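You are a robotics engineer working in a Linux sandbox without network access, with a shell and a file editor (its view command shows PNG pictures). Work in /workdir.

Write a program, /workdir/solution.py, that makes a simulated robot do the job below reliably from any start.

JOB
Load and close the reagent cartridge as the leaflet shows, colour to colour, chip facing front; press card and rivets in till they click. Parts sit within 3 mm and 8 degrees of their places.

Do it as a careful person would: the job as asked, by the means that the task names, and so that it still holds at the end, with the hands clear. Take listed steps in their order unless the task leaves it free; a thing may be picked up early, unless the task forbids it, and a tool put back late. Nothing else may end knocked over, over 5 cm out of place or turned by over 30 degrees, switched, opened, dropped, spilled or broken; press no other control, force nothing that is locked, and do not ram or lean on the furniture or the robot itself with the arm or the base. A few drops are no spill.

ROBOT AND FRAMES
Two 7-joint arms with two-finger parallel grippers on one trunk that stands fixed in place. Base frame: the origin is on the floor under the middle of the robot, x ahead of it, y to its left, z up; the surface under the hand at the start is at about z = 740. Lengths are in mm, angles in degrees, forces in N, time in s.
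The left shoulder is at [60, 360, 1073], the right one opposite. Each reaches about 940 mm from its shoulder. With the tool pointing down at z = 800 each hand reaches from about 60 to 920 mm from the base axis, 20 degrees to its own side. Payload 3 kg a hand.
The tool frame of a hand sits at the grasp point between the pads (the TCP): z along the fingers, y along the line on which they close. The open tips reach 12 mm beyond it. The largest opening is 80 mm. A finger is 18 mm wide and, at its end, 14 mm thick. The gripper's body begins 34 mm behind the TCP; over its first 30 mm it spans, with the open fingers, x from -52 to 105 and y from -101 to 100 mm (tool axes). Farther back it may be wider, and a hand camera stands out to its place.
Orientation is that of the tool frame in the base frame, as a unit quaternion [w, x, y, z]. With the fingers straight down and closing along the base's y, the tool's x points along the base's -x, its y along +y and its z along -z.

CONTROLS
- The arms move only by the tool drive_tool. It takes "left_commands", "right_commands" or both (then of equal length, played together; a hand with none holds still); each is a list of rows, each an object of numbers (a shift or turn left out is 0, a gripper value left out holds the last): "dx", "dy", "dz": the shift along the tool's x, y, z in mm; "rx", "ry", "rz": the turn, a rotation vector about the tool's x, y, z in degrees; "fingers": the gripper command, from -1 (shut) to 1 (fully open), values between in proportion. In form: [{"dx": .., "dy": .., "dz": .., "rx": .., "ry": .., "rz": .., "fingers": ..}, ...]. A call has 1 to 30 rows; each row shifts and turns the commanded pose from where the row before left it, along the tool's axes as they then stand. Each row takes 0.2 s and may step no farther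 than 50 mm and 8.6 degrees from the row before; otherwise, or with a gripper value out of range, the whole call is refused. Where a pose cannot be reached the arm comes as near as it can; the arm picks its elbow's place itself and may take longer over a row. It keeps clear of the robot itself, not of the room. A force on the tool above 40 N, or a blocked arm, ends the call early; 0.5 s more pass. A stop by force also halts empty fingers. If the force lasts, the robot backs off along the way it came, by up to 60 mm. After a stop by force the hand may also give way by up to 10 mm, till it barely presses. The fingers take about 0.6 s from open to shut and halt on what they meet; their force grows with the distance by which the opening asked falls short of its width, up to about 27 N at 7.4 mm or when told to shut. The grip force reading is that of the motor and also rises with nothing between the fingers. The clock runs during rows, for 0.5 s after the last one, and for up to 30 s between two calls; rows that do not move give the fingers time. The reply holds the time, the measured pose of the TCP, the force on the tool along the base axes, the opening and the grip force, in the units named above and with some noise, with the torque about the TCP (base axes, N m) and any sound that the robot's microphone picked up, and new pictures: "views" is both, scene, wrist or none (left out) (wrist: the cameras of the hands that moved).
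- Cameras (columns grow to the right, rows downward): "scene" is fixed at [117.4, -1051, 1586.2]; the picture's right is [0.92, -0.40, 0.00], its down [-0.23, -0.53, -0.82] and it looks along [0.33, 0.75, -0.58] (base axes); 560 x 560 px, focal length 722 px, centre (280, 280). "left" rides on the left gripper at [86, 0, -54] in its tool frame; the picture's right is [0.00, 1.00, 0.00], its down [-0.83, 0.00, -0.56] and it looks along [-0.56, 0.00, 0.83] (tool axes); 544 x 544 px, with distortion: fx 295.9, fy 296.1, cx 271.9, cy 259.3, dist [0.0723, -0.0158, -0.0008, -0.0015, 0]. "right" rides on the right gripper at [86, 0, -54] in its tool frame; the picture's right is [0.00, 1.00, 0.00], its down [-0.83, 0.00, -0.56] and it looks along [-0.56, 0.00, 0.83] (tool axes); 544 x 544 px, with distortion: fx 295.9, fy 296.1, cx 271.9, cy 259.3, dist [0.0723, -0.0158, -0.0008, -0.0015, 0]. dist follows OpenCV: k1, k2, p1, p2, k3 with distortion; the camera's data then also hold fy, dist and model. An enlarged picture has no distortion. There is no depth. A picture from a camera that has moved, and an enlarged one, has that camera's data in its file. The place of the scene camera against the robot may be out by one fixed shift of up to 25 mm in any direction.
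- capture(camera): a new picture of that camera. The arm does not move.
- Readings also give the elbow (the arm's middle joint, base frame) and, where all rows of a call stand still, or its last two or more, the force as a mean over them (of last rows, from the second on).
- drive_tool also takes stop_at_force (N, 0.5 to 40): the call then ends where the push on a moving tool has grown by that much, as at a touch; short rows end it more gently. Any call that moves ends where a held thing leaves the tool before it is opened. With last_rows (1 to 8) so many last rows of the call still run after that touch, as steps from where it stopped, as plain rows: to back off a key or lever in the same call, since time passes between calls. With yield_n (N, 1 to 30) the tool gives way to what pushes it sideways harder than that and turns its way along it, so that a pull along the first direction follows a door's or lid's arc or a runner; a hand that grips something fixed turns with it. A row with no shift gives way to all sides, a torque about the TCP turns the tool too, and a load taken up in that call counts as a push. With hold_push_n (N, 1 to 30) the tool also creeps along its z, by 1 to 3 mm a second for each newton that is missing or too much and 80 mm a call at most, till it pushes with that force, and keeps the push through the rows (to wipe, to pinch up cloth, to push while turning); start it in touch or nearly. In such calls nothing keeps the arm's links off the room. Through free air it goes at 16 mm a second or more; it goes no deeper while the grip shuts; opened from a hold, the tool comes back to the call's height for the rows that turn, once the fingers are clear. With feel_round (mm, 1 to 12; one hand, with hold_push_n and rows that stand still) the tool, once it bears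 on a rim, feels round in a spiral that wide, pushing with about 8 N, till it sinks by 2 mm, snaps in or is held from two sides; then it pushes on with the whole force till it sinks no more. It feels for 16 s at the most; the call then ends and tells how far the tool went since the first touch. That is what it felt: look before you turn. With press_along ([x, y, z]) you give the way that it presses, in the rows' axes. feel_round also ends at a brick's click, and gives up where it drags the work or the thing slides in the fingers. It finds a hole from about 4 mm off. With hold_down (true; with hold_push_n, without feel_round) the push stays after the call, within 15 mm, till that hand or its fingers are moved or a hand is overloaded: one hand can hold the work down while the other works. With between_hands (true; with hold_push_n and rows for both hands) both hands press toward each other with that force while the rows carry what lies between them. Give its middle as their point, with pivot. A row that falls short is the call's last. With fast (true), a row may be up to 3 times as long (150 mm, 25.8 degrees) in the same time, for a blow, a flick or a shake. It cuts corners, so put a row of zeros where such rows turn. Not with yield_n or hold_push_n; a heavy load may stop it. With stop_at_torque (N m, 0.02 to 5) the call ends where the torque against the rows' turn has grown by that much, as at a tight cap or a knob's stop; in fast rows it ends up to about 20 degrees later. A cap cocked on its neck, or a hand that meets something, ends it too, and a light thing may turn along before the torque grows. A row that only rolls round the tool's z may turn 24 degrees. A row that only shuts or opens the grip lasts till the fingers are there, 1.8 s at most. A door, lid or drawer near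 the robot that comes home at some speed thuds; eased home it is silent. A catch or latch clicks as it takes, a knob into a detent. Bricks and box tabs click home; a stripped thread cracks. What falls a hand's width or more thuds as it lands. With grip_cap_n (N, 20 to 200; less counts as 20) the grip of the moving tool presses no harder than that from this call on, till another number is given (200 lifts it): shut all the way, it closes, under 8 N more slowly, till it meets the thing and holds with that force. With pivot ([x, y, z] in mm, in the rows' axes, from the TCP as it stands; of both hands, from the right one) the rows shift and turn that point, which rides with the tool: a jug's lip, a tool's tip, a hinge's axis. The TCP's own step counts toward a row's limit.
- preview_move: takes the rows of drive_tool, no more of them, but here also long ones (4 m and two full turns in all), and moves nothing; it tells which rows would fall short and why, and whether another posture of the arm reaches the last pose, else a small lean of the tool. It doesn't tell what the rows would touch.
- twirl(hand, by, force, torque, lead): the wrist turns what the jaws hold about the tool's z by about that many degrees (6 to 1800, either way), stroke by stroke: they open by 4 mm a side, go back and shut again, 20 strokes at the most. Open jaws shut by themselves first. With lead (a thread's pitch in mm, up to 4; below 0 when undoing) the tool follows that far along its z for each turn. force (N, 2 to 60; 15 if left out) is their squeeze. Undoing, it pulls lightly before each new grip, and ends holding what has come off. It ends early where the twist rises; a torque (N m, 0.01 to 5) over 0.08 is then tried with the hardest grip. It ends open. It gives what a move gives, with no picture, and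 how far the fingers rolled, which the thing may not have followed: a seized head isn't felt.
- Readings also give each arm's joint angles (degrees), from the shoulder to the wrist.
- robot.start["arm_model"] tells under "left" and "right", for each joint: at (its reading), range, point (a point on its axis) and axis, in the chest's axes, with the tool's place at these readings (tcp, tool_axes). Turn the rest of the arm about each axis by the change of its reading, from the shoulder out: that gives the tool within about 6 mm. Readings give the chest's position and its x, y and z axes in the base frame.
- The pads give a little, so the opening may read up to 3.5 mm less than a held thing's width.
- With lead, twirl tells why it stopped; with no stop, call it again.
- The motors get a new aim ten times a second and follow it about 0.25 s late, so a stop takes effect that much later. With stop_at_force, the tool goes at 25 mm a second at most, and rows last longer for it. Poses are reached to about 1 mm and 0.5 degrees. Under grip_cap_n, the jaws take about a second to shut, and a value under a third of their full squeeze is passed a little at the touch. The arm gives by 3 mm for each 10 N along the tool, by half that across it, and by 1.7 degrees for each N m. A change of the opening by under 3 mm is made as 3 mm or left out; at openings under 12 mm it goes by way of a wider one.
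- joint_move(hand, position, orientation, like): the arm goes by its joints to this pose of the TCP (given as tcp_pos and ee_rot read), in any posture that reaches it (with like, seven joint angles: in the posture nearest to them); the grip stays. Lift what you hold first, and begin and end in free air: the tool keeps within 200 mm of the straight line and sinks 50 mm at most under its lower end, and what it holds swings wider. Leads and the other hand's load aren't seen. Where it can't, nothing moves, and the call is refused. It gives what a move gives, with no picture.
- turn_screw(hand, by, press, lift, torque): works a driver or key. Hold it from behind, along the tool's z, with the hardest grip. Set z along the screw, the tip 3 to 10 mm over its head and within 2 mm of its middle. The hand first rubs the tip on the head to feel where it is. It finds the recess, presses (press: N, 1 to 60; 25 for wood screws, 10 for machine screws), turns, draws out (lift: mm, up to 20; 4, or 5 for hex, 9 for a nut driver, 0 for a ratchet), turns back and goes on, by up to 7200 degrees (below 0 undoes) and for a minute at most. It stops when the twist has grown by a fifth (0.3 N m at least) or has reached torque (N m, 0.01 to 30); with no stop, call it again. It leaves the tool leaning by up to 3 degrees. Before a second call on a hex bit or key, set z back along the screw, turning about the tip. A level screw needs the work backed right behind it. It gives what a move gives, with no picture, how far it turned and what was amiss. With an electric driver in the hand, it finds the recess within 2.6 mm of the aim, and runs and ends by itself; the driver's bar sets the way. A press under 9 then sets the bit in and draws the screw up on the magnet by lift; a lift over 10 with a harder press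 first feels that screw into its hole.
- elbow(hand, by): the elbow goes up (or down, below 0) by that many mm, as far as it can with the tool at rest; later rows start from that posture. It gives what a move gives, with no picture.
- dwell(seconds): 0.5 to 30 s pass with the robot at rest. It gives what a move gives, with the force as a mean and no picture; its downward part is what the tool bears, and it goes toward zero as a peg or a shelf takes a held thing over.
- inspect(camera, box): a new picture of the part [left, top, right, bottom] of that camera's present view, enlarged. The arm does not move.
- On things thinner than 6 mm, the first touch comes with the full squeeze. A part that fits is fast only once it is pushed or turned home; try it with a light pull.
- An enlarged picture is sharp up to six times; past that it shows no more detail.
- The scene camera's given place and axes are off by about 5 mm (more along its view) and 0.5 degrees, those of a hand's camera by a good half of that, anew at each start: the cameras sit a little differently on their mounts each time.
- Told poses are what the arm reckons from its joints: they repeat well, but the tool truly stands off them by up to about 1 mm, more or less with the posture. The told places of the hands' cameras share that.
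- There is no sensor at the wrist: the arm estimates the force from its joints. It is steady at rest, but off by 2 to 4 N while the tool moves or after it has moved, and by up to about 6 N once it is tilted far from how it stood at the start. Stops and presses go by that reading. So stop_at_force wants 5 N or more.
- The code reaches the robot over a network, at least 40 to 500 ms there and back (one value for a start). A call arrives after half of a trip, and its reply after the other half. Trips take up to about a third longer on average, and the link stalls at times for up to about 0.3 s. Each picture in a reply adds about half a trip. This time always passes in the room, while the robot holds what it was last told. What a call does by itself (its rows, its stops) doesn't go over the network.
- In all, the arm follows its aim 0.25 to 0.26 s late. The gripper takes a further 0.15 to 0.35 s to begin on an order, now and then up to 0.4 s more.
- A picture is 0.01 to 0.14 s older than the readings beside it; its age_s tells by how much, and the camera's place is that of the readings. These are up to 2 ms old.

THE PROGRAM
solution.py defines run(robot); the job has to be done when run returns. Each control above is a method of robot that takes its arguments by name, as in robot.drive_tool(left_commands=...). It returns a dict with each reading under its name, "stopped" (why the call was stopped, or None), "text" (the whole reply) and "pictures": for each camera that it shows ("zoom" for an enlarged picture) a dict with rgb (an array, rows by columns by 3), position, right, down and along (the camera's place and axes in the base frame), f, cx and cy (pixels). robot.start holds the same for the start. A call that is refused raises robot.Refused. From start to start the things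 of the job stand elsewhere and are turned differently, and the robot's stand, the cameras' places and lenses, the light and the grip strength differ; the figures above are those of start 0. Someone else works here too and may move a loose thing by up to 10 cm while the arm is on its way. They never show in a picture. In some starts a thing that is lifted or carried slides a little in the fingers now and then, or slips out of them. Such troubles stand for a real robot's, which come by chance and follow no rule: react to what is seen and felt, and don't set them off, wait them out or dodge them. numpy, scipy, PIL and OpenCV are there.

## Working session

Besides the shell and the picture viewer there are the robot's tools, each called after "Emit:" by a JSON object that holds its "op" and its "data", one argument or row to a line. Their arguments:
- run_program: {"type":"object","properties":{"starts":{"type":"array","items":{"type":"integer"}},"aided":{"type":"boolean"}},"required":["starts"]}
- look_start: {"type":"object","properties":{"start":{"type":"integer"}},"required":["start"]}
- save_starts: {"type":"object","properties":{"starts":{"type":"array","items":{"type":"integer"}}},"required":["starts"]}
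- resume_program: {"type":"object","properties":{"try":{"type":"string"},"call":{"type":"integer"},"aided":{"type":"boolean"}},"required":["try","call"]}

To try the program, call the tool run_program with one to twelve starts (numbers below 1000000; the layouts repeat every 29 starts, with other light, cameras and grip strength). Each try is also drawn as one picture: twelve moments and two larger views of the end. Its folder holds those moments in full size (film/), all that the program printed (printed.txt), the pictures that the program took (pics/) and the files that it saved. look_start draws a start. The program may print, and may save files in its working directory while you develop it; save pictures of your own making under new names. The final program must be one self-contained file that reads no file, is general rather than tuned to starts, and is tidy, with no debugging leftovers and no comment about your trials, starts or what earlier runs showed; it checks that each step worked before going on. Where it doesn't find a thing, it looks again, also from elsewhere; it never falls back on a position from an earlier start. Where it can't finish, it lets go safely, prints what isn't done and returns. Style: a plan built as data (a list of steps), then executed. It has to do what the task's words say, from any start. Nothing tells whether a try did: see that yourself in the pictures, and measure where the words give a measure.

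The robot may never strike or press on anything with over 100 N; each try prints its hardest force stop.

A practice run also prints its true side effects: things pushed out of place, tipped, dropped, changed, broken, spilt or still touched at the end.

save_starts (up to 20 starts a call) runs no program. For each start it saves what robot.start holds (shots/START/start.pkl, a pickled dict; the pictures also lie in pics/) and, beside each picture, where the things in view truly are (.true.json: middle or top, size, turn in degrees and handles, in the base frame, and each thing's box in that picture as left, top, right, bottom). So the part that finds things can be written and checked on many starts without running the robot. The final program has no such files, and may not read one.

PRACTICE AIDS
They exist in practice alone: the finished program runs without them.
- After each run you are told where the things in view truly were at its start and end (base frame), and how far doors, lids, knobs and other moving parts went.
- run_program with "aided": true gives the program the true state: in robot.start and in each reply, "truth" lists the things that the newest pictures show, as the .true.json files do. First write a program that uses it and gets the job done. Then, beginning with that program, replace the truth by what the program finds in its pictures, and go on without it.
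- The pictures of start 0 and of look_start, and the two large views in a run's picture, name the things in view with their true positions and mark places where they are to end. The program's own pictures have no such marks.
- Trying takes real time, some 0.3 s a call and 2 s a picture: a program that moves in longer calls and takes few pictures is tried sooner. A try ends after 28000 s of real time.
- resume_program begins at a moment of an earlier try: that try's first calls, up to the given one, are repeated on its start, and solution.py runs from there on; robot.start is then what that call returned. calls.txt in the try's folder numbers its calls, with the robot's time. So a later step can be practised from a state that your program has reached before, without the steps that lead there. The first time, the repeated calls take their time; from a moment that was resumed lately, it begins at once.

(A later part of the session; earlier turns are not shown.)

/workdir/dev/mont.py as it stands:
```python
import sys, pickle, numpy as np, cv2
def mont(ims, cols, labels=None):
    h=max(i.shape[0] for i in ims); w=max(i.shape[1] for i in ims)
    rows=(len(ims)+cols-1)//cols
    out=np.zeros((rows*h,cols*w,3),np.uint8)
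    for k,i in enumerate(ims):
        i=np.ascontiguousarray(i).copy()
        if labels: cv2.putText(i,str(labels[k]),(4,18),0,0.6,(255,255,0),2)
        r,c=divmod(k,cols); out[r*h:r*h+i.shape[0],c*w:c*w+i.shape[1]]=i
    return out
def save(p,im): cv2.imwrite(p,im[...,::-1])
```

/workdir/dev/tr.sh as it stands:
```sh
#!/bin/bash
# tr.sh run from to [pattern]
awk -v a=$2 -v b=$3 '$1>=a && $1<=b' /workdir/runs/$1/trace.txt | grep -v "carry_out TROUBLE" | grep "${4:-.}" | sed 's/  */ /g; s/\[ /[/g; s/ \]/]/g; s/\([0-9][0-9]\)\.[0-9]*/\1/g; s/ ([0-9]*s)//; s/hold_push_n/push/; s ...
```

```bash
cd /workdir && W=170 dev/tr.sh 029_start30 380 690 | grep -v "  fit" | head -90
```

```text
 383 fit spot_check CARD shown 0.86 q 0.96 [-0.4 -0. 0.] [-0.1 0. -0.7]
 388 DROP chip card 8/18 [-99 -99 51]
 388 aim TROUBLE a move was stopped: the held thing left the tool
 394 find_parts 2 pics; [(chip card, [-141 -63 0.9] t90)] doubt [chip card]
 398 sure [(53, 0.92), (52, 0.93), (41, 0.67), (36, 0.63)]
 398 MOVE library tube left c1.4 grip 0 tilt 1 0 from [-179 -95 2.] t0.9 SEAT
 401 fit spot_check TUBE shown 0.75 q 0.88 [0.2 -0.3 -0.1] [0.2 -0.1 0.2]
 407 grip tube [-0.2 -0. -0.] [0.3 0.4 0.] q 0.73
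 407 fit measure_seat CARTRIDGE shown 0.30 q 0.94 [-1. 0.2 -0.1] [-0. 0. 0.1]
 409 lower True err [-0.1 0.6 1.5] w 12
 413 fit spot_check TUBE shown 0.70 q 0.87 [-0. 0.4 0.3] [0.2 -0.2 -0.]
 413 misfit [1.3 -1. 0.3]
 413 DRAG chip card left c12 [-141 -63 2.] t90 [-233 28 2.] t90
 416 fit spot_check CARD shown 1.00 q 0.94 [0.5 0.2 -0.3] [0.5 -0. 0.1]
 417 . [drag] {} [-146 -80 15] F [0.2, -0.5, -1.2] w 0.0 touch
 418 . [drag] {} [-158 -67 15] F [-0.4, -0.1, 2.7] w 0.0 touch
 423 find_parts 2 pics; [(chip card, None)] doubt []
 439 find_parts 10 pics; [(chip card, [-141 -58 -0.4] t90)] doubt [chip card]
 443 sure [(40, 0.9), (40, 0.91), (20, 0.53), (20, 0.53)]
 443 DRAG chip card left c21 [-142 -57 2.] t90 [-233 34 2.] t90
 446 fit spot_check CARD shown 0.92 q 0.94 [0.5 0.1 -0.2] [0.6 0. 0.3]
 447 . [drag] {} [-145 -81 15] F [0.8, 0.7, -0.2] w 0.0 touch
 448 . [drag] {} [-186 -42 15] F [0.1, 0.1, -0.1] w 0.0 the force on the tool passed its limit a
 453 find_parts 2 pics; [(chip card, [-175 -67 -1.] t89), (back left rivet, [-292 -29 6.7] t89)] doubt [chip card]
 457 sure [(40, 0.85), (40, 0.85), (21, 0.52), (19, 0.51)]
 457 MOVE chip card left c12 grip 8 tilt 20 70 from [-164 -32 2.1] t90 SEAT
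 460 fit spot_check CARD shown 1.00 q 0.67 [1.2 3.1 -0.2] [0. 0. 0.2]
 462 . [pick] {} [-172 -57 24] F [1.7, -1.3, 0.2] w 44 touch
 462 pick TROUBLE the fingers met something on their way to the chip card
 462 pick TROUBLE the fingers met something on their way to the chip card
 467 find_parts 2 pics; [(chip card, [-164 -34 -0.] t90)] doubt [chip card]
 471 sure [(42, 0.82), (41, 0.82), (19, 0.51), (18, 0.5)]
 471 MOVE chip card left c14 grip 8 tilt 20 70 from [-165 -33 2.1] t90 SEAT
 474 fit spot_check CARD shown 1.00 q 0.64 [0.6 2.7 -0.2] [0.2 -0.1 0.1]
 476 . [pick] {} [-174 -60 31] F [-1.1, -0.2, 1.4] w 44 touch
 476 pick TROUBLE the fingers met something on their way to the chip card
 476 pick TROUBLE the fingers met something on their way to the chip card
 481 find_parts 2 pics; [(chip card, [-176 -67 1.] t91)] doubt [chip card]
 485 sure [(39, 0.85), (39, 0.84), (20, 0.52), (19, 0.52)]
 485 MOVE chip card right c15 grip 8 tilt 20 20 from [-165 -33 2.1] t90 to [203 32 2.2] t90
 490 fit spot_check CARD shown 1.00 q 0.91 [-0.3 1.3 -0.] [-0.4 -0. -0.]
 492 . [pick] {} [-175 -60 32] F [2.3, -0.1, 1.4] w 44 touch
 492 pick TROUBLE the fingers met something on their way to the chip card
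 492 pick TROUBLE the fingers met something on their way to the chip card
 497 find_parts 2 pics; [(chip card, [-177 -65 1.4] t91), (back right rivet, None)] doubt [chip card]
 501 sure [(67, 0.94), (65, 0.92), (48, 0.66), (48, 0.65)]
 501 MOVE chip card right c17 grip 8 tilt 20 20 from [-165 -31 2.1] t90 to [203 32 2.2] t90
 504 fit spot_check CARD shown 1.00 q 0.67 [1.5 3.9 0.1] [0.1 -0. -0.2]
 504 pick TROUBLE the chip card has shifted
 504 pick TROUBLE the chip card has shifted
 505 MOVE chip card right c10 grip 10 tilt 48 42 from [-163 -27 2.1] t90 SEAT
 509 fit spot_check CARD shown 1.00 q 0.96 [-1.4 -4.9 -0.] [0. -0. -0.2]
 509 pick TROUBLE the chip card has shifted
 509 pick TROUBLE the chip card has shifted
 510 MOVE chip card right c19 grip 8 tilt 20 20 from [-165 -32 2.1] t90 to [203 32 2.2] t90
 514 fit spot_check CARD shown 1.00 q 0.90 [-0. 0.7 -0.] [-0.4 0. 0.1]
 516 . [pick] {} [-176 -61 32] F [2.1, 1.4, 0.9] w 44 touch
 516 pick TROUBLE the fingers met something on their way to the chip card
 516 pick TROUBLE the fingers met something on their way to the chip card
 521 find_parts 2 pics; [(chip card, [-177 -65 1.] t90), (back right rivet, None)] doubt [chip card]
 525 sure [(66, 0.93), (65, 0.93), (48, 0.66), (47, 0.65)]
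 525 MOVE chip card left c21 grip 8 tilt 20 70 from [-165 -31 2.1] t90 SEAT
 529 fit spot_check CARD shown 1.00 q 0.67 [1.5 1.5 -0.2] [0.1 0. -0.1]
 531 . [pick] {} [-174 -59 31] F [-0.9, 0.1, 1.5] w 38 touch
 531 pick TROUBLE the fingers met something on their way to the chip card
 531 pick TROUBLE the fingers met something on their way to the chip card
 536 find_parts 2 pics; [(chip card, [-176 -68 0.7] t91), (back right rivet, None)] doubt [chip card]
 540 sure [(37, 0.9), (36, 0.9), (17, 0.51), (17, 0.51)]
 540 DRAG chip card left c25 [-165 -33 2.] t90 [-176 -21 2.] t90
 543 fit spot_check CARD shown 1.00 q 0.76 [-0.2 -0.2 -0.4] [-0.7 0.3 -0.1]
 544 . [drag] {} [-171 -49 18] F [0.5, 0.0, -0.5] w 0.0 touch
 545 . [drag] {} [-181 -38 18] F [-3.0, -1.7, 3.9] w 0.0 
 550 find_parts 2 pics; [(chip card, [-176 -68 0.4] t91), (back right rivet, None)] doubt [chip card]
 554 sure [(37, 0.91), (37, 0.9), (17, 0.51), (17, 0.51)]
 554 MOVE chip card right c28 grip 8 tilt 20 20 from [-165 -33 2.] t90 to [203 32 2.2] t90
 559 fit spot_check CARD shown 0.96 q 0.91 [-0.2 1.2 -0.1] [-0.5 0. -0.]
 561 . [pick] {} [-175 -61 32] F [0.7, 2.1, 0.2] w 44 touch
 561 pick TROUBLE the fingers met something on their way to the chip card
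 561 pick TROUBLE the fingers met something on their way to the chip card
 566 find_parts 2 pics; [(chip card, [-177 -65 1.4] t91), (back right rivet, None)] doubt [chip card]
 570 sure [(69, 0.94), (67, 0.93), (50, 0.66), (49, 0.66)]
 570 MOVE chip card left c31 grip 8 tilt 20 70 from [-165 -31 2.1] t90 SEAT
 574 fit spot_check CARD shown 1.00 q 0.68 [1.9 1.9 -0.2] [0.1 -0. -0.2]
 576 . [pick] {} [-173 -59 31] F [0.0, 0.1, -0.5] w 38 touch
 576 pick TROUBLE the fingers met something on their way to the chip card
 576 pick TROUBLE the fingers met something on their way to the chip card
 581 find_parts 2 pics; [(chip card, [-176 -67 0.5] t90), (back right rivet, None)] doubt [chip card]
 585 sure [(40, 0.88), (40, 0.87), (21, 0.53), (19, 0.52)]
 585 DRAG chip card left c33 [-165 -33 2.1] t90 [-176 -21 2.1] t90
 588 fit spot_check CARD shown 1.00 q 0.77 [-0.2 -0.2 -0.4] [-0.6 0.3 -0.1]
```

View /workdir/runs/029_start30/film.png

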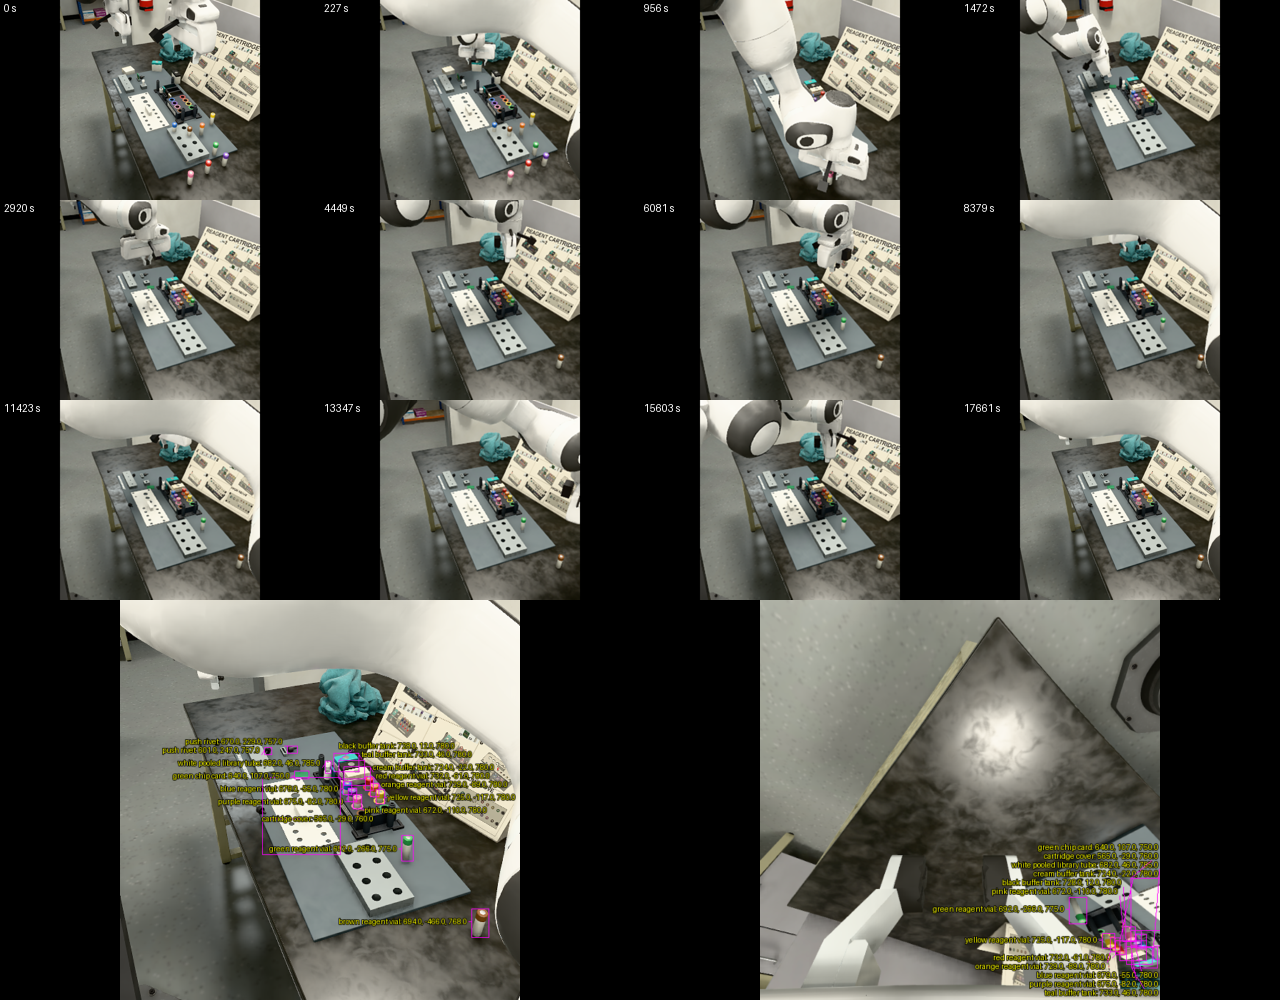

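```bash
cd /workdir && grep -E "^ *(41[4-9]|44[4-9])\b" runs/029_start30/calls.txt | cut -c1-420; cat dev/fv.py | head -40; cat dev/fd.py; cat dev/tr.sh
```

```text
414 1079.4 s drive_tool
415 1085.0 s drive_tool
416 1085.2 s inspect
417 1090.8 s drive_tool
418 1093.5 s drive_tool
419 1094.8 s drive_tool
444 1164.7 s drive_tool
445 1171.5 s drive_tool
446 1171.7 s inspect
447 1177.2 s drive_tool
448 1182.3 s drive_tool
449 1183.4 s drive_tool
"fv.py run n[:ctx] ... -> tmp/a.png"
exec(open('/workdir/dev/lib.py').read())
F=load_fits(sys.argv[1]); ims=[]
for a in sys.argv[2:]:
    n,_,c=a.partition(':'); ims.append(fit_view([e for e in F if e['n']==int(n) and c in e['ctx']][0],int(os.environ.get('SZ',440))))
C=min(4,len(ims)); ims+=[0*ims[0]]*(-len(ims)%C)
cv2.imwrite('/workdir/tmp/a.png',np.vstack([np.hstack(ims[i:i+C]) for i in range(0,len(ims),C)])[...,::-1])
"helpers for finds.pkl"
def load_finds(run):
    out=[]
    with open(f'/workdir/runs/{run}/finds.pkl','rb') as f:
        while True:
            try: out.append(pickle.load(f))
            except EOFError: return out
def bench_of(run,e):
    s=int(run.split('start')[1])%29; b=Bench(start_of(s),make_parts()); b.frame,b.board,b.leaflet=e['frame'],e['board'],e['leaflet']
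    for p,(T,tr) in zip(b.parts,e['parts']): p.pose,p.trace=T,tr
    if 'hands' in e: b.hands=[a for n in e['hands'] for a in b.arms if a.name==n]
    return b
def find_at(run,n):
    e=[e for e in load_finds(run) if 'pics' in e and e['n']<=n][-1]; return bench_of(run,e),[repic(q) for q in e['pics']],e
def plan_at(run,n):
    e=[e for e in load_finds(run) if 'plan' in e and e['n']<=n][-1]; b=bench_of(run,e); return b,[p for p in b.parts if p.name in e['plan']]
def why(b,p,T,holdsel=None):
    obs=b.obstacles(p); o=[]
    for i,h in enumerate(p.kind.grips):
        if holdsel and i not in holdsel: continue
        for P in alike(p.kind,T)[:2]:
            t=P@h.tool
            if t[2,2]>-.25 or abs(t[2,1])>.6: continue
            pts,nd=hand_skin(least_opening(h,t)); pts=moved(t,pts); c=[(s.clearance(pts)-nd).min() for s in obs]; k=np.argmin(c)
            o.append('g%d %.1f@%s %s'%(i,c[k],b.local(obs[k].centre).round().astype(int),[(a.postures(t[None])[0][0].round().astype(int).tolist(),round(b.effort(a,t[None],obs)[0],1)) for a in b.hands] if c[k]>0 else ''))
    print('; '.join(o).replace('  ',' ').replace('np.float64','')[:600])
def whydrag(bench,part):
    b=bench; start, obstacles = grounded(bench, part), bench.obstacles(part)
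    points = moved(start, part.shape.skin)
    top = points[points[:, 2] > points[:, 2].max() - 1].mean(0); print(b.local(top),b.local(start[:3,3]),angle(start[:3,2],UP))
    cl=np.array([o.clearance(points).min() for o in obstacles]); print('inside',[(b.local(obstacles[k].centre).round(),cl[k].round(1)) for k in np.argsort(cl)[:3]])
    ways = np.concatenate([length * circle(16) @ bench.frame[:3, :3].T for length in (16, 32)])
    print(np.isfinite(sum(crowding(points + share * ways[:, None], -2.0, obstacles) for share in np.arange(1, 6) / 5)).astype(int))
    spot = inv(start) @ pose(top, bench.frame[:3, :3])
    tips=[Grip(spot @ turn("z", yaw) @ turn("y", lean) @ FINGERS_DOWN @ shift(-x, -y, -12), 0) for lean,x in [(0, 0), (0, -7), (0, 7), (12, -9), (25, -9), (45, -9), (65, -9), (-25, 9)] for y in (0,-10,10) for yaw in np.arange(0,360,22.5)]
    print('tips',len(holds(bench, start[None], list(itertools.product(bench.hands, tips)), obstacles)))
def odd(run,n,name,trace=None,k=4):
    "leaning search on recorded pictures"
    b,pics,e=find_at(run,n); p=[p for p in b.parts if p.name==name][0]; p.pose=None
    if trace is not None: p.trace=pose(b.point(*trace))
    c=b.point(*last_seen(b,p),35); pics=sorted([q for q in pics if q.shows(c)],key=lambda q:norm(q.project(c)[0]/q.size-.5))[:k]
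    t=time.time(); G=list(itertools.islice(leaning_guesses(b,p,pics),200)); t1=time.time(); S=sight(b,[p],pics,[G]); identify(b,[p],pics,[[s[0][0].pose for s in S]])
    tr=[b.local(x[1]).round() for T in e['truth'][-3:] for x in T[1] if name.split()[-1] in x[0] and (not p.colour or p.colour in x[0])][:1]
    print(run,n,name,len(pics),'%d+%ds'%(t1-t,time.time()-t1),[(round(s[0][0].quality,2),b.local(moved(s[0][0].pose,p.shape.centre)).round().tolist(),round(angle(s[0][0].pose[:3,2],UP))) for s in S[:3]],'->',p.pose is not None and b.local(p.middle).round(),'true',tr)
    return np.hstack(crops(pics,p.middle if p.pose is not None else b.point(*tr[0]) if tr else c,p.shape.radius+15,[(p.shape,p.pose)] if p.pose is not None else [],n=3,size=200,others=b.obstacles(p)))
def play(b,p,n=7):
    g={}; exec(open('/workdir/dev/mc.py').read().split("def land")[0].split('cv2.setNumThreads(1)')[1],globals()); out=[]
    for _ in range(n):
        try: mm=next_move(b,[p]); mm.drags or carry(b,mm)
        except Trouble as e: out.append(str(e)[:9]); break
        out.append(('d%s'%b.local(moved(mm.goal,p.shape.centre))[:2].round() if mm.drags else 'S' if mm.seats else 'h' if mm.part is p else 'o')+'%d'%mm.cost); apply(b,mm)
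        if b.is_seated(p): break
    return ' '.join(out)
#!/bin/bash
# tr.sh run from to [pattern]
awk -v a=$2 -v b=$3 '$1>=a && $1<=b' /workdir/runs/$1/trace.txt | grep -v "carry_out TROUBLE" | grep "${4:-.}" | sed 's/  */ /g; s/\[ /[/g; s/ \]/]/g; s/\([0-9][0-9]\)\.[0-9]*/\1/g; s/ ([0-9]*s)//; s/hold_push_n/push/; s/the force on the tool changed by as much/touch/'"; s/'//g" | cut -c1-${W:-150}
```

```bash
cd /workdir && cat src/f_bench.py src/g_setup.py
```

```text
# ---------------------------------------------------------------- getting about

FINGER_SKIN, PALM_SKIN, WRIST_SKIN = skin(FINGER, 4), skin(PALM[:5], 10), skin(PALM[5:], 20)
CRUISE_HEIGHT = TABLE_HEIGHT + 100     # the least for an empty hand
MARGIN = 12                            # kept all round the hand and its load on their way
SLIDE = 6                              # kept below them as well, since a load may slide in the fingers


def hand_skin(opening):
    """Points on the hand in tool axes, and the room that each of them needs."""
    pieces = [(moved(matrix, FINGER_SKIN), 0.7) for matrix in finger_poses(opening)] + [(PALM_SKIN, 4), (WRIST_SKIN, 14)]
    return (np.concatenate([points for points, _ in pieces]),
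            np.concatenate([np.full(len(points), float(room)) for points, room in pieces]))


def crowding(points, needs, obstacles, comfort=5.0):
    """For each row of points, how tight it is among the obstacles: 0 with room to spare, inf with too little."""
    count, width = points.shape[:2]
    tightness, points = np.zeros(count), points.reshape(-1, 3)
    needs = np.broadcast_to(needs, (count, width)).ravel()
    reach = needs + comfort
    depth = points[:, 2] - reach
    places = np.arange(len(points))
    for solid in sorted(obstacles, key=lambda solid: -solid.high[2]):
        places = places[(depth[places] < solid.high[2]) & np.isfinite(tightness)[places // width]]
        near = places
        for axis in (0, 1):
            values = points[near, axis]
            near = near[(values > solid.low[axis] - reach[near]) & (values < solid.high[axis] + reach[near])]
        if len(near):
            room = np.full(count, comfort)
            np.minimum.at(room, near // width, solid.clearance(points[near]) - needs[near])
            tightness += np.where(room < 0, np.inf, (1 - room / comfort) ** 2)
    return tightness


def carried(tools, points):
    """The points as they lie with each of the poses."""
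    return points @ tools[:, :3, :3].transpose(0, 2, 1) + tools[:, None, :3, 3]


class Relief:
    """For each place, the height above which there is the margin to all obstacles."""
    CELL, CORNER, SIZE = 4, np.array([-100, -1300]), np.array([350, 650])

    def __init__(self, obstacles):
        heights = np.zeros(self.SIZE, "f4")
        for solid in obstacles:
            area = tuple(map(slice, self.cells(solid.low), self.cells(solid.high) + 1))
            places = np.moveaxis(np.mgrid[area], 0, -1) * self.CELL + self.CORNER
            heights[area] = np.maximum(heights[area], solid.top(places))
        disc = cv2.getStructuringElement(cv2.MORPH_ELLIPSE, (2 * MARGIN // self.CELL + 1,) * 2)
        self.heights = cv2.dilate(heights, disc) + MARGIN

    def cells(self, points):
        return np.rint((points[..., :2] - self.CORNER) / self.CELL).astype(int).clip(0, self.SIZE - 1)

    def lift(self, points):
        """For each row of points, by how much it has to be raised."""
        cells = self.cells(points)
        return (self.heights[cells[..., 0], cells[..., 1]] - points[..., 2]).max(1)


class Bench:
    """What is known of the work place, and how the hands get about in it."""

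    def __init__(self, robot, parts):
        self.robot, self.parts = robot, parts
        self.arms = [Arm(robot, name) for name in ("left", "right")]
        self.hands = list(self.arms)      # the arms that are fit for work
        self.frame = self.leaflet = None  # the poses of the cartridge and the leaflet
        self.board = None                # that of the mat with its racks, on which the cartridge has some play
        self.move = None                 # the move that was begun last
        self.album = []                  # the pictures of the present search

    def point(self, u, v, w=0.0):
        return moved(self.frame, (u, v, w))

    def local(self, points):
        return moved(inv(self.frame), points)

    def furniture(self):
        if self.frame is None:
            return []
        board = self.frame if self.board is None else self.board
        fixed = [solid.at(board) for solid in (TABLE, MAT, PARTITION, *FIXTURES.solids)] + CARTRIDGE.at(self.frame)
        return fixed + (LEAFLET.at(self.leaflet) if self.leaflet is not None else [])

    def loose(self, *without):
        return [solid for part in self.parts if part.pose is not None and part not in without
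                for solid in part.shape.at(self.frame @ part.seat if self.is_seated(part) else part.pose)]

    def obstacles(self, *without):
        return self.furniture() + self.loose(*without)

    def misfit(self, part):
        """How far the part is from its seat: sideways (mm), upward (mm) and in angle."""
        if part.pose is None:
            return np.full(3, np.inf)
        offset = inv(self.frame @ part.seat) @ part.pose
        away = moved(offset, part.shape.centre) - part.shape.centre
        span = part.kind.symmetry
        twist = (heading(offset[:, 0]) + span / 2) % span - span / 2 if span else 0
        above = (moved(offset, part.shape.corners) - part.shape.corners)[:, 2].max()
        return np.array([norm(away[:2]), above, np.hypot(angle(offset[:3, 2], UP), twist)])

    def is_seated(self, part):
        return bool((abs(self.misfit(part)) < (4.5, 2.8, 6)).all())

    def floor(self, point, solids):
        """The height of what lies under the point, edges aside."""
        below = [solid.high[2] for solid in solids
                 if norm(solid.centre[:2] - point[:2]) < solid.radius and solid.clearance(point * [1, 1, 0]) < -2]
        return max(below, default=0.0)

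    def effort(self, arm, tools, obstacles):
        """How awkward each pose is for the arm itself; inf where it cannot take it."""
        _, awkward, forearm = arm.postures(tools)
        return awkward + crowding(forearm, 72.0, obstacles, comfort=40.0)

    def park(self, arm):
        if not arm.parked:
            self.travel(arm, arm.upright([470, 780 * np.sign(arm.shoulder[1]), 1020], arm.roll(arm.aim)), alone=False)
            arm.parked = True

    def free_route(self, arm, target, load):
        """A way to above the target that stays clear of everything.

        A load goes slowly, and where it would not fall far or out of reach.
        """
        obstacles = self.obstacles()
        relief, direct = Relief(obstacles), arm.route(target, 24 if len(load) else 40)
        points = np.r_[hand_skin(arm.width)[0][::2], load]
        if not len(load):
            direct[:, 2, 3] = np.maximum(direct[:, 2, 3], CRUISE_HEIGHT)
        steps = np.arange(len(direct))
        kept = [0, -1] if len(load) else steps
        slopes = 12 * np.maximum(abs(steps - steps[:, None]) - 0.5, 0)
        routes = []
        for swerves in itertools.product((0, -30, 30, -60, 60, -100, -150) if len(load) else (0, -70, -150), repeat=2):
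            tools = direct.copy()
            tools[:, 0, 3] += np.interp(steps / steps[-1], (0, 0.25, 0.75, 1), (0, *swerves, 0))
            tools = arm.drawn_in(tools)
            lifts = relief.lift(carried(tools, points)) + SLIDE
            lifts[kept] = np.maximum(lifts[kept], 0)
            tools[:, 2, 3] = (tools[:, 2, 3] + lifts - slopes).max(1)
            astray = np.maximum(abs(self.local(tools[:, :3, 3])[:, 1] + 90) - 110, 0).mean() if len(load) else 0
            cost = tools[:, 2, 3].mean() + 0.06 * np.abs(swerves).sum() + 0.4 * astray
            routes += [(cost + lift, raised(tools, lift)) for lift in (0, 40, 100, 200)]
        for cost, tools in sorted(routes, key=lambda route: route[0]):
            if cost < CRUISE_HEIGHT + 450 and np.isfinite(crowding(arm.postures(tools)[2], 70.0, obstacles)).all():
                return tools
        raise Trouble(f"the {arm.name} hand finds no free way")

    def travel(self, arm, target, load=np.zeros((0, 3)), alone=True):
        """Bring the tool to the pose from above, with the load (points in tool axes) clear of everything."""
        if alone:
            self.park(self.arms[arm is self.arms[0]])
        for again in (False, True):
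            if again or not len(load):
                arm.unwind(max(arm.aim[2, 3] - 10, CRUISE_HEIGHT + 40))
            first, *onward = self.free_route(arm, target, load)
            arm.drive(first, *[None] * int(first[2, 3] - arm.aim[2, 3] > 3), *onward, None, target, None, step=48)
            if arm.stopped:
                raise Trouble(f"a move was {arm.stopped.split(';')[0]}")
            if arm.is_at(target):
                return
        raise Trouble(f"the {arm.name} hand cannot reach its place")

    def viewpoint(self, arm, target, distance, roll, slant):
        """The pose with the fingers down from which the camera sees the target at that slant from above."""
        ahead = arm.mount[:3, 3] + distance * turn("y", -slant)[:3, 2]
        tool = arm.upright(target, roll)
        return tool @ shift(*-ahead)

    def look(self, target, radius, roll=0.0, distance=250.0, slant=20.0, arm=None):
        """A picture of the target from above, the hand turned by about that much."""
        obstacles, choices = self.obstacles(), []
        for candidate in [arm] if arm else self.hands:
            offsets = np.array(list(itertools.product((0, 20, -20, 45, -45), (0, 50, 110), (0, 43 - slant))))
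            tools = np.array([self.viewpoint(candidate, target, distance + farther, roll + aside, slant + lower)
                              for aside, farther, lower in offsets])
            points, needs = hand_skin(80)
            costs = (self.effort(candidate, tools, obstacles) + crowding(carried(tools, points), needs + 15, obstacles)
                     + abs(offsets) @ [0.04, 0.01, 0.06] + 0.7 * candidate.parked)
            choices.append((costs.min(), candidate, tools[costs.argmin()]))
        cost, arm, tool = min(choices, key=lambda choice: choice[0])
        if not np.isfinite(cost):
            raise Trouble("no hand can look there")
        self.travel(arm, tool)
        return arm.picture(target, radius)


# ---------------------------------------------------------------- finding the cartridge and the leaflet

def chroma(rgb):
    """The colour apart from its brightness: about 1 long where it is vivid."""
    rgb = np.asarray(rgb, "f4")
    mean = rgb.mean(-1, keepdims=True)
    colour = (rgb - mean) / (mean + 30)
    return colour / np.hypot(norm(colour, axis=-1, keepdims=True), 0.25)


def match_rings(picture):
    """Where the eight colour rings fit the picture best: how well (about 0.7 if they are there), and the pose."""
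    cell, middle = 2.0, np.array([54.0, 0.0, WELL_TOP])
    height = TABLE_HEIGHT + MAT_THICKNESS + WELL_TOP
    plane = np.stack(np.meshgrid(np.arange(300, 1100, cell), np.arange(-800, 800, cell), [height]), -1)[:, :, 0]
    colours = chroma(sample(picture.rgb, picture.project(plane)[0])) * picture.shows(plane)[..., None]
    colours -= cv2.blur(colours, (41, 41))
    best = (0.0, None)
    for yaw in range(-135, -44, 3):
        stencil = np.zeros((81, 81, 3), "f4")
        for colour, well in WELLS.items():
            centre = moved(turn("z", yaw), [*well, WELL_TOP] - middle)[:2] / cell + 40
            cv2.circle(stencil, np.rint(centre).astype(int).tolist(), 5, chroma(RING_COLOURS[colour]).tolist(), 3)
        scores = cv2.matchTemplate(colours.astype("f4"), stencil, cv2.TM_CCORR) / (stencil ** 2).sum()
        row, column = np.unravel_index(scores.argmax(), scores.shape)
        if scores[row, column] > best[0]:
            best = scores[row, column], pose(plane[row + 40, column + 40]) @ turn("z", yaw) @ shift(*-middle)
    return best


def find_cartridge(bench, pictures):
    """The cartridge's rough pose, from where the hands stand or else from further places along the table."""
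    score, frame = max(map(match_rings, pictures), key=lambda match: match[0])
    for x, y in itertools.product((560, 680), (-200, 150, -500, 450)):
        if score < 0.42:
            score, frame = match_rings(bench.look(np.array([x, y, TABLE_HEIGHT + 60]), 400, distance=380))
    if score < 0.42:
        raise Trouble("the cartridge is nowhere to be seen")
    return frame


def calibrate(arm, shape, frame, views, pads):
    """Fit the way the camera sits on the hand to a picture of the pads and views of a shape near that pose.

    Gives the shape's pose and the share of the edges that agree with it.
    """
    starts = [frame @ shift(u, v) @ turn("z", yaw) for u, v, yaw in itertools.product((-8, 0, 8), (-8, 0, 8), (-1, 1))]
    singles = [max((fit(shape, start, [view], spread([9, 9, 5], [0.4, 0.4, 3]), reaches=(7, 4, 2, 1), slack=0.01)
                    for start in starts), key=lambda single: single.quality).pose for view in views]
    frame, count = singles[0], 12 + 3 * len(views)
    total = np.r_[np.zeros(12), np.ravel([single[:3, 3] - frame[:3, 3] for single in singles])]
    total[2] = frame[2, 3] - TABLE_HEIGHT - MAT_THICKNESS
    frame = pose(frame[:3, 3]) @ turn("z", heading(frame[:3, 0]))
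    information = np.eye(count) / 0.4 ** 2
    information[:6, :6], information[6:12, 6:12] = spread([30, 30, 1], [0.1, 0.1, 5]), spread([4] * 3, [0.4] * 3)
    for reach in (3, 2.5, 2, 1.5, 1, 0.6):
        pieces = []
        for index, picture in enumerate(views + [pads] * (reach <= 2)):
            if picture is not pads:
                drift = slice(12 + 3 * index, 15 + 3 * index)
                points, normals, _ = picture.outline(shape, shift(*total[drift]) @ frame, [])
                rows = np.zeros((len(points), count))
                rows[:, :3] = rows[:, drift] = normals
                rows[:, 3:6] = np.cross(points - frame[:3, 3], normals)
            else:
                sides = [PAD.outline(picture.tool @ matrix, picture.eye) for matrix in finger_poses(picture.opening)]
                points, normals, _ = map(np.concatenate, zip(*sides))
                rows = np.zeros((len(points), count))
            axes = picture.camera[:3, :3]
            rows[:, 6:12] = -np.c_[normals @ axes, np.cross(points - picture.eye, normals) @ axes]
            pieces.append((rows, *picture.find_edges(points, normals, reach)))
        rows, offsets, clear = map(np.concatenate, zip(*pieces))
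        tolerance = 0.15 + reach / 8
        change = robust_solve(rows, offsets, clear, tolerance, information, -information @ total)
        frame, total = nudged(frame, change[:6], frame[:3, 3]), total + change
        arm.correction = arm.correction @ nudged(np.eye(4), change[6:12], np.zeros(3))
    return frame, float(np.mean(clear * np.exp(-0.5 * ((rows @ change - offsets) / tolerance) ** 2)))


def find_leaflet(bench, pictures):
    """The leaflet's pose: where its lower rim is brightest against what lies around it. None if it is not seen."""
    rim = np.array([(x, 0, 0, -1) for x in range(-200, 201, 20)]
                   + [(211.5 * side, z, side, 0) for side in (-1, 1) for z in range(20, 160, 15)], float)
    sides = [moved(turn("x", -30), np.insert(rim[:, :2] + step * rim[:, 2:], 1, 0, axis=1)) for step in (-9, 9)]
    places = itertools.product(range(-250, 251, 12), range(88, 260, 7), range(-24, 25, 3))
    poses = np.array([bench.frame @ shift(u, v, -MAT_THICKNESS) @ turn("z", yaw) for u, v, yaw in places])
    inside, outside = (carried(poses, points) for points in sides)
    contrast, views = np.zeros((2, *inside.shape[:2]))
    for picture in pictures:
        if picture.shows(inside[::50]).any():
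            grey = cv2.blur(picture.tones.mean(2), (5, 5))
            light, dark = (sample(grey, picture.project(points)[0]) for points in (inside, outside))
            seen = picture.shows(inside) & picture.shows(outside)
            contrast += seen * np.clip((light - dark) / 70, -0.3, 1)
            views += seen
    scores = (contrast / (views + 0.5)).mean(1)
    if scores.max() > 0.2:
        prior = spread([15, 15, 0.5], [0.1, 0.1, 3])
        return fit(LEAFLET, poses[scores.argmax()], pictures, prior, reaches=(12, 6, 3), slack=1, pivot=np.zeros(3)).pose
    return None


def calibrate_arm(bench, arm):
    """Learn how the arm's camera sits, on the cartridge or else on the rack at its side; gives the pictures."""
    arm.set_opening(50)
    arm.drive(None, None)
    pads = arm.picture(arm.pose[:3, 3], 48)
    arm.set_opening(80)
    rack = (-245, -150, 16) if arm.name == "left" else (245, -75, 20)
    for shape, middle, swing in ((CARTRIDGE, (0, 0, 40), 80), (CARTRIDGE, (0, 0, 40), 55), (FIXTURES, rack, 70)):
        views = []
        for roll in (0, -swing, swing):
            with suppress(Trouble):
                views.append(bench.look(bench.point(*middle), 140, roll, arm=arm))
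                if shape is CARTRIDGE and not bench.hands and len(views) == 1:
                    score, frame = match_rings(views[0])
                    bench.frame = frame if score > 0.42 else bench.frame
        if len(views) == 3:
            arm.correction = np.eye(4)
            frame, agreement = calibrate(arm, shape, bench.frame, views, pads)
            if agreement > 0.65:
                if not bench.hands:
                    bench.frame = frame
                arm.frame = frame if shape is CARTRIDGE else bench.frame
                bench.hands.append(arm)
                return views
    return []


def set_up(bench):
    """Find the cartridge and the leaflet, and fit the hands' cameras."""
    pictures = [Picture(bench.robot.start["pictures"][arm.name], arm) for arm in bench.arms]
    bench.frame = find_cartridge(bench, pictures)
    bench.leaflet = bench.frame @ shift(0, 90, -MAT_THICKNESS)
    bench.hands = []
    for arm in sorted(bench.arms, key=lambda arm: norm(arm.shoulder - bench.frame[:3, 3])):
        pictures += calibrate_arm(bench, arm)
    if not bench.hands:
        raise Trouble("the cartridge does not show clearly in the hands' cameras")
    bench.album = pictures
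```

```bash
cd /workdir && export OMP_NUM_THREADS=1 OPENBLAS_NUM_THREADS=1; ls -la runs/029_start30/*.pkl; df -h /workdir | tail -1; SZ=330 python3 dev/fv.py 029_start30 416 446 460 490; cat dev/lib.py | head -60
```

```text
-rw-r--r-- 1 agent agent 89095255 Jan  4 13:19 runs/029_start30/finds.pkl
-rw-r--r-- 1 agent agent 16445090 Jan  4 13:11 runs/029_start30/fits.pkl
/dev/vda        252G  6.5G   75G   8% /
"exec the src files into this namespace, with offline helpers"
import sys,glob,pickle,time,os,json
sys.path.insert(0,'/workdir/dev')
from mont import mont,save
for _f in sorted(glob.glob('/workdir/src/*.py')): exec(compile(open(_f).read(),_f,'exec'))
np.set_printoptions(precision=2,suppress=True,linewidth=170)
class FakeRobot:
    class Refused(Exception): pass
    def __init__(s,start): s.start=start
def start_of(n): return FakeRobot(pickle.load(open(f'/workdir/shots/{n}/start.pkl','rb')))
def show(pic,items=(),k=1,gamma=.7,flip=True):
    im=(255*(pic.rgb/255.)**gamma).astype('u1')
    if k!=1: im=cv2.resize(im,None,fx=k,fy=k,interpolation=cv2.INTER_CUBIC)
    for it in items:
        pts,col=it if isinstance(it,tuple) else (it,(255,0,0))
        for q in (pic.project(pts)[0]+.5)*k-.5:
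            if abs(q).max()<1e4: cv2.circle(im,(int(round(q[0]*16)),int(round(q[1]*16))),16,col,-1,cv2.LINE_AA,4)
    return np.ascontiguousarray(im[::-1,::-1]) if flip else im
def load_log(s):
    "bench + pictures of the newest collect run of that start"
    f=sorted(glob.glob(f'/workdir/runs/*_start{s}/log.pkl'))[-1]; D=pickle.load(open(f,'rb'))
    b=Bench(FakeRobot(D['start']),[]); b.frame=D['frame']; P={}
    for e in D['log']:
        a=[a for a in b.arms if a.name==e['arm']][0]; a.width=e['width']
        p=Picture(e['data'],a); p.truth=e['truth']; P.setdefault(e['tag'],[]).append(p)
    return b,P
def load_cal(s):
    b,P=load_log(s); b.frame,b.leaflet,C=pickle.load(open(f'/workdir/tmp/cal{s}.pkl','rb'))
    for a,c in zip(b.arms,C): a.correction=c
    b.board=b.frame
    return b,P
def truths(b,P):
    T={}
    for k in P:
        for p in P[k]:
            tr=p.truth
            if isinstance(tr,dict): tr=tr.get('things',tr)
            for t in tr or []:
                if 'centre' in t and 'shirt' not in t['name']: T[(t['name'],tuple(np.round(np.array(t['centre'])/3)))]=t
    return list(T.values())
def crops(pics,c,r=45,items=(),n=6,size=300,others=()):
    out=[]
    for p in pics:
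        if not p.shows(np.array(c,float),10): continue
        q,sc=p.project(np.array(c,float)); k=size/(2*r*sc); M=np.array([[k,0,size/2-k*q[0]],[0,k,size/2-k*q[1]]])
        im=cv2.warpAffine((255*(p.rgb/255.)**.65).astype('u1'),M,(size,size),flags=cv2.INTER_CUBIC)
        for sh,T in items:
            for x in p.project(p.outline(sh,T,list(others))[0])[0]@M[:,:2].T+M[:,2]: cv2.circle(im,(int(x[0]*16),int(x[1]*16)),13,(255,0,0),-1,cv2.LINE_AA,4)
        out.append(im[::-1,::-1])
    return (out+[np.zeros((size,size,3),'u1')]*n)[:n]
def plan_view(b,pics,k=1.3):
    "ortho mosaic of the bench with the believed parts"
    us,vs=np.arange(-520,520,1/k),np.arange(170,-300,-1/k); pts=moved(b.frame,np.stack(np.meshgrid(us,vs,[0.]),-1)[:,:,0]); im=np.zeros(pts.shape,'u1'); best=np.full(pts.shape[:2],1e9)
    for p in pics:
        d=norm(pts-p.eye,axis=2)+1e9*~p.shows(pts); m=d<best; best[m]=d[m]; im[m]=sample((255*(p.rgb/255.)**.65).astype('u1'),p.project(pts)[0])[m]
    for p in b.parts:
        if p.pose is None: continue
        for s in p.shape.at(p.pose):
            q=(b.local(s.corners)[:,:2]*[1,-1]+[520,170])*k; cv2.polylines(im,[cv2.convexHull(q.astype('i4'))],True,(255,0,0),1)
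    return im
```

View /workdir/tmp/a.png

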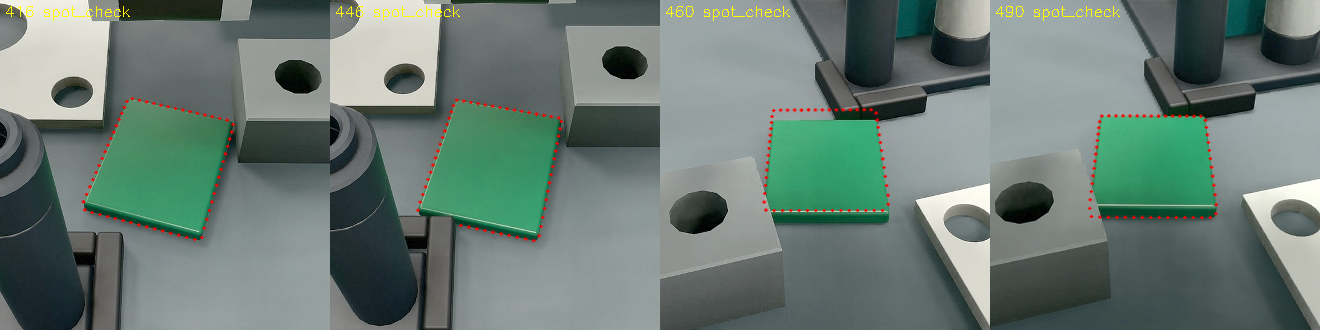

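```bash
cd /workdir; W=150 dev/tr.sh 029_start86 303 460 | grep -v " fit " | awk '!s[$0]++' | head -48; echo; W=150 dev/tr.sh 029_start33 498 713 | grep -v " fit " | awk '!s[$0]++' | head -36
```

```text
 303 DROP chip card 11/17 [-42 -38 95]
 303 aim TROUBLE a move was stopped: the held thing left the tool
 309 find_parts 2 pics; [(chip card, [-40 -60 6.6] t94)] doubt [chip card]
 313 sure [(57, 0.69), (50, 0.78), (48, 0.76), (35, 0.58)]
 313 MOVE library tube right c1.5 grip 0 tilt 0 0 from [-151 -64 0.2] t0.0 SEAT
 321 DROP library tube 22/28 [-88 -36 99]
 321 aim TROUBLE a move was stopped: the held thing left the tool
 327 find_parts 2 pics; [(library tube, [-97 -50 5.5] t82)] doubt []
 327 MOVE library tube right c6.6 grip 7 tilt 13 70 from [-97 -50 5.6] t83 to [-220 -0. -0.1] t0.0
 337 grip tube [-0.2 0. 0.2] [-0. 0.7 -0.] q 0.70
 339 . [lower] {} [-229 -1.8 40] F [-1.5, 0.9, 6.0] w 12 touch
 339 lower True err [0.5 -0.2 1.7] w 12
 345 find_parts 2 pics; [(library tube, [-219 -0.3 0.3] t0.2)] doubt []
 345 MOVE library tube right c2.0 grip 0 tilt 0 0 from [-219 -0.3 0.2] t0.0 SEAT
 354 grip tube [0.6 0.1 0.3] [-0.2 0.6 0.] q 0.70
 357 . [lower] {push: 10} [-87 -34 58] F [-2.5, -1.0, 9.5] w 12 
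 357 lower True err [0.5 0.9 1.] w 12
 362 misfit [1.2 1. 0.3]
 362 next_move TROUBLE no grip fits on the chip card
 367 find_parts 2 pics; [(chip card, [-40 -60 6.8] t93)] doubt [chip card]
 371 sure [(57, 0.69), (49, 0.77), (49, 0.77), (34, 0.57)]
 371 next_move TROUBLE no grip fits on the chip card
 375 find_parts 2 pics; [(chip card, [-40 -60 6.6] t93)] doubt [chip card]
 379 sure [(57, 0.7), (50, 0.78), (49, 0.77), (34, 0.57)]
 379 next_move TROUBLE no grip fits on the chip card
 383 find_parts 2 pics; [(chip card, [-40 -60 6.3] t93)] doubt [chip card]
 387 sure [(57, 0.7), (49, 0.77), (48, 0.76), (34, 0.57)]
 387 next_move TROUBLE no grip fits on the chip card
 391 find_parts 2 pics; [(chip card, [-40 -60 7.2] t93)] doubt [chip card]
 395 sure [(58, 0.7), (50, 0.77), (49, 0.77), (35, 0.58)]
 395 next_move TROUBLE no grip fits on the chip card
 399 find_parts 2 pics; [(chip card, [-40 -60 5.5] t92)] doubt [chip card]
 403 sure [(56, 0.69), (50, 0.78), (48, 0.76), (34, 0.57)]
 403 next_move TROUBLE no grip fits on the chip card
 407 find_parts 2 pics; [(chip card, [-40 -60 6.6] t93)] doubt [chip card]
 411 sure [(62, 0.72), (45, 0.74), (43, 0.72), (42, 0.61)]
 411 next_move TROUBLE no grip fits on the chip card
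 415 find_parts 2 pics; [(chip card, [-40 -60 7.2] t93)] doubt []
 415 next_move TROUBLE no grip fits on the chip card
 419 find_parts 2 pics; [(chip card, [-40 -60 6.6] t93)] doubt [chip card]
 423 sure [(56, 0.69), (49, 0.77), (49, 0.77), (34, 0.57)]
 423 next_move TROUBLE no grip fits on the chip card
 427 find_parts 2 pics; [(chip card, [-40 -60 6.3] t93)] doubt [chip card]
 431 sure [(64, 0.73), (44, 0.73), (43, 0.72), (33, 0.56)]
 431 next_move TROUBLE no grip fits on the chip card
 435 find_parts 2 pics; [(chip card, [-40 -60 6.7] t92)] doubt [chip card]
 439 sure [(56, 0.69), (49, 0.77), (49, 0.77), (34, 0.57)]
 439 next_move TROUBLE no grip fits on the chip card

 498 DROP library tube 8/17 [-100 -108 68]
 498 aim TROUBLE a move was stopped: the held thing left the tool
 504 find_parts 2 pics; [(library tube, [-107 -89 5.] t88)] doubt []
 504 DRAG chip card right c15 [-62 -84 4.8] t83 [-51 -96 4.8] t83
 509 . [drag] {} [-52 -59 21] F [-2.8, -1.1, 1.1] w 0.0 touch
 510 . [drag] {} [-50 -60 21] F [-2.4, -0.8, 0.8] w 9.3 the force on the tool passed its limit a
 515 find_parts 2 pics; [(chip card, [-60 -85 5.1] t92)] doubt [chip card]
 519 sure [(55, 0.69), (45, 0.75), (45, 0.75), (31, 0.55)]
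 519 DRAG chip card right c21 [-60 -85 6.5] t89 [-48 -97 6.5] t89
 523 . [drag] {} [-59 -74 19] F [-1.8, -1.2, -0.1] w 0.0 touch
 524 . [drag] {} [-48 -85 16] F [-0.1, -0.4, 0.1] w 0.0 
 529 find_parts 2 pics; [(chip card, [-54 -90 2.1] t92)] doubt [chip card]
 533 sure [(55, 0.69), (54, 0.82), (54, 0.82), (40, 0.61)]
 533 MOVE chip card right c12 grip 15 tilt 25 25 from [-53 -90 2.3] t89 to [-425 -210 -5.7] t90
 542 grip card [-0.3 -0. -0.2] [0.1 -0. 0.] q 0.86
 544 lower True err [0.1 0.5 0.1] w 29
 552 find_parts 2 pics; [(chip card, [-427 -211 -2.9] t95)] doubt [chip card]
 556 sure [(56, 0.7), (47, 0.77), (47, 0.77), (33, 0.57)]
 556 MOVE chip card left c2.7 grip 11 tilt 48 42 from [-428 -211 -5.7] t90 SEAT
 566 grip card [-3.1 -0. 1.1] [0.4 6.9 -0.3] q 0.65 0.76 0.64 0.76 0.45 0.61 0.37 0.44 0.41 0.39
 566 replan c0.9 SEAT
 568 grip card [0. 0. -0.] [0. -0.2 -0.] q 0.75
 570 . [lower] {} [-43 -53 64] F [0.7, 0.5, 1.0] w 29 touch
 571 . [lower] {push: 10} [-42 -53 58] F [0.1, 0.5, 6.3] w 29 
 571 lower True err [-0. 0.4 0.8] w 29
 578 find_parts 2 pics; [(chip card, [-42 -40 17] t1.4)] doubt [chip card]
 582 sure [(25, 0.72), (25, 0.63), (23, 0.7), (20, 0.58)]
 582 misfit [1.5 0.3 3.5]
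 582 PRESS chip card
 587 . [press_home] {} [-43 -37 73] F [0.2, -0.1, 2.0] w 0.0 touch
 588 . [push_in] {push: 16} [-42 -36 68] F [-0.9, 2.8, 13] w 0.0 snap 
 592 misfit [1.1 0. 1.4] True
 592 DRAG library tube left c19 [-107 -89 5.7] t88 [-91 -89 5.7] t88
 596 . [drag] {} [-84 -64 25] F [0.4, 1.0, -0.7] w 0.0 touch
 597 . [drag] {} [-68 -65 24] F [-2.1, 1.5, 4.3] w 0.0 
 602 find_parts 2 pics; [(library tube, [-101 -90 5.2] t87)] doubt []
```

```bash
cd /workdir && for d in runs/01[6-9]_* runs/02[0-7]_*; do if [ -f $d/trace.txt ] && ! grep -q DROP $d/trace.txt; then awk -v d=${d#runs/} '/ MOVE /{m=$3" "$4; n++} /aim TROUBLE.*left the tool|pick TROUBLE.*apart|lower TROUBLE|left the tool/{ if ($1!=last) {s=s" ["m":"$2 $3"]"; last=$1}} END{print d, n" moves", s}' $d/trace.txt; fi; done | cut -c1-200
```

```text
016_start0 21 moves 
016_start1 23 moves  [cream tank:.['aim']] [chip card:.['aim']] [library tube:.['aim']]
016_start14 28 moves 
016_start2 25 moves 
023_start1 26 moves  [front right:.['aim']] [front right:.['aim']]
023_start11 23 moves 
023_start14 27 moves 
023_start16 3 moves  [black tank:.['aim']]
023_start18 15 moves  [chip card:.['aim']] [chip card:pickTROUBLE]
023_start20 23 moves  [chip card:.['lower']]
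023_start28 19 moves  [teal tank:pickTROUBLE] [teal tank:.['aim']] [black tank:.['aim']]
023_start4 25 moves 
023_start5 23 moves  [front right:.['aim']]
023_start8 23 moves  [black tank:.['aim']] [yellow vial:.['aim']]
026_start15 1 moves 
026_start19 5 moves 
026_start24 5 moves 
026_start25 5 moves 
026_start27 24 moves  [pink vial:.['aim']]
026_start34 6 moves 
026_start36 4 moves 
026_start38 4 moves 
026_start39 1 moves 
026_start45 4 moves  [cream tank:.['aim']]
026_start52 5 moves  [red vial:.['aim']]
026_start57 4 moves 
027_start15 19 moves  [cover left:.['aim']]
027_start24 20 moves 
027_start34 20 moves 
027_start45 26 moves  [pink vial:.['pick']] [back right:.['aim']] [back right:.['aim']]
027_start57 21 moves 
027_start65 23 moves  [library tube:.['aim']] [back left:.['aim']] [back right:.['aim']]
```

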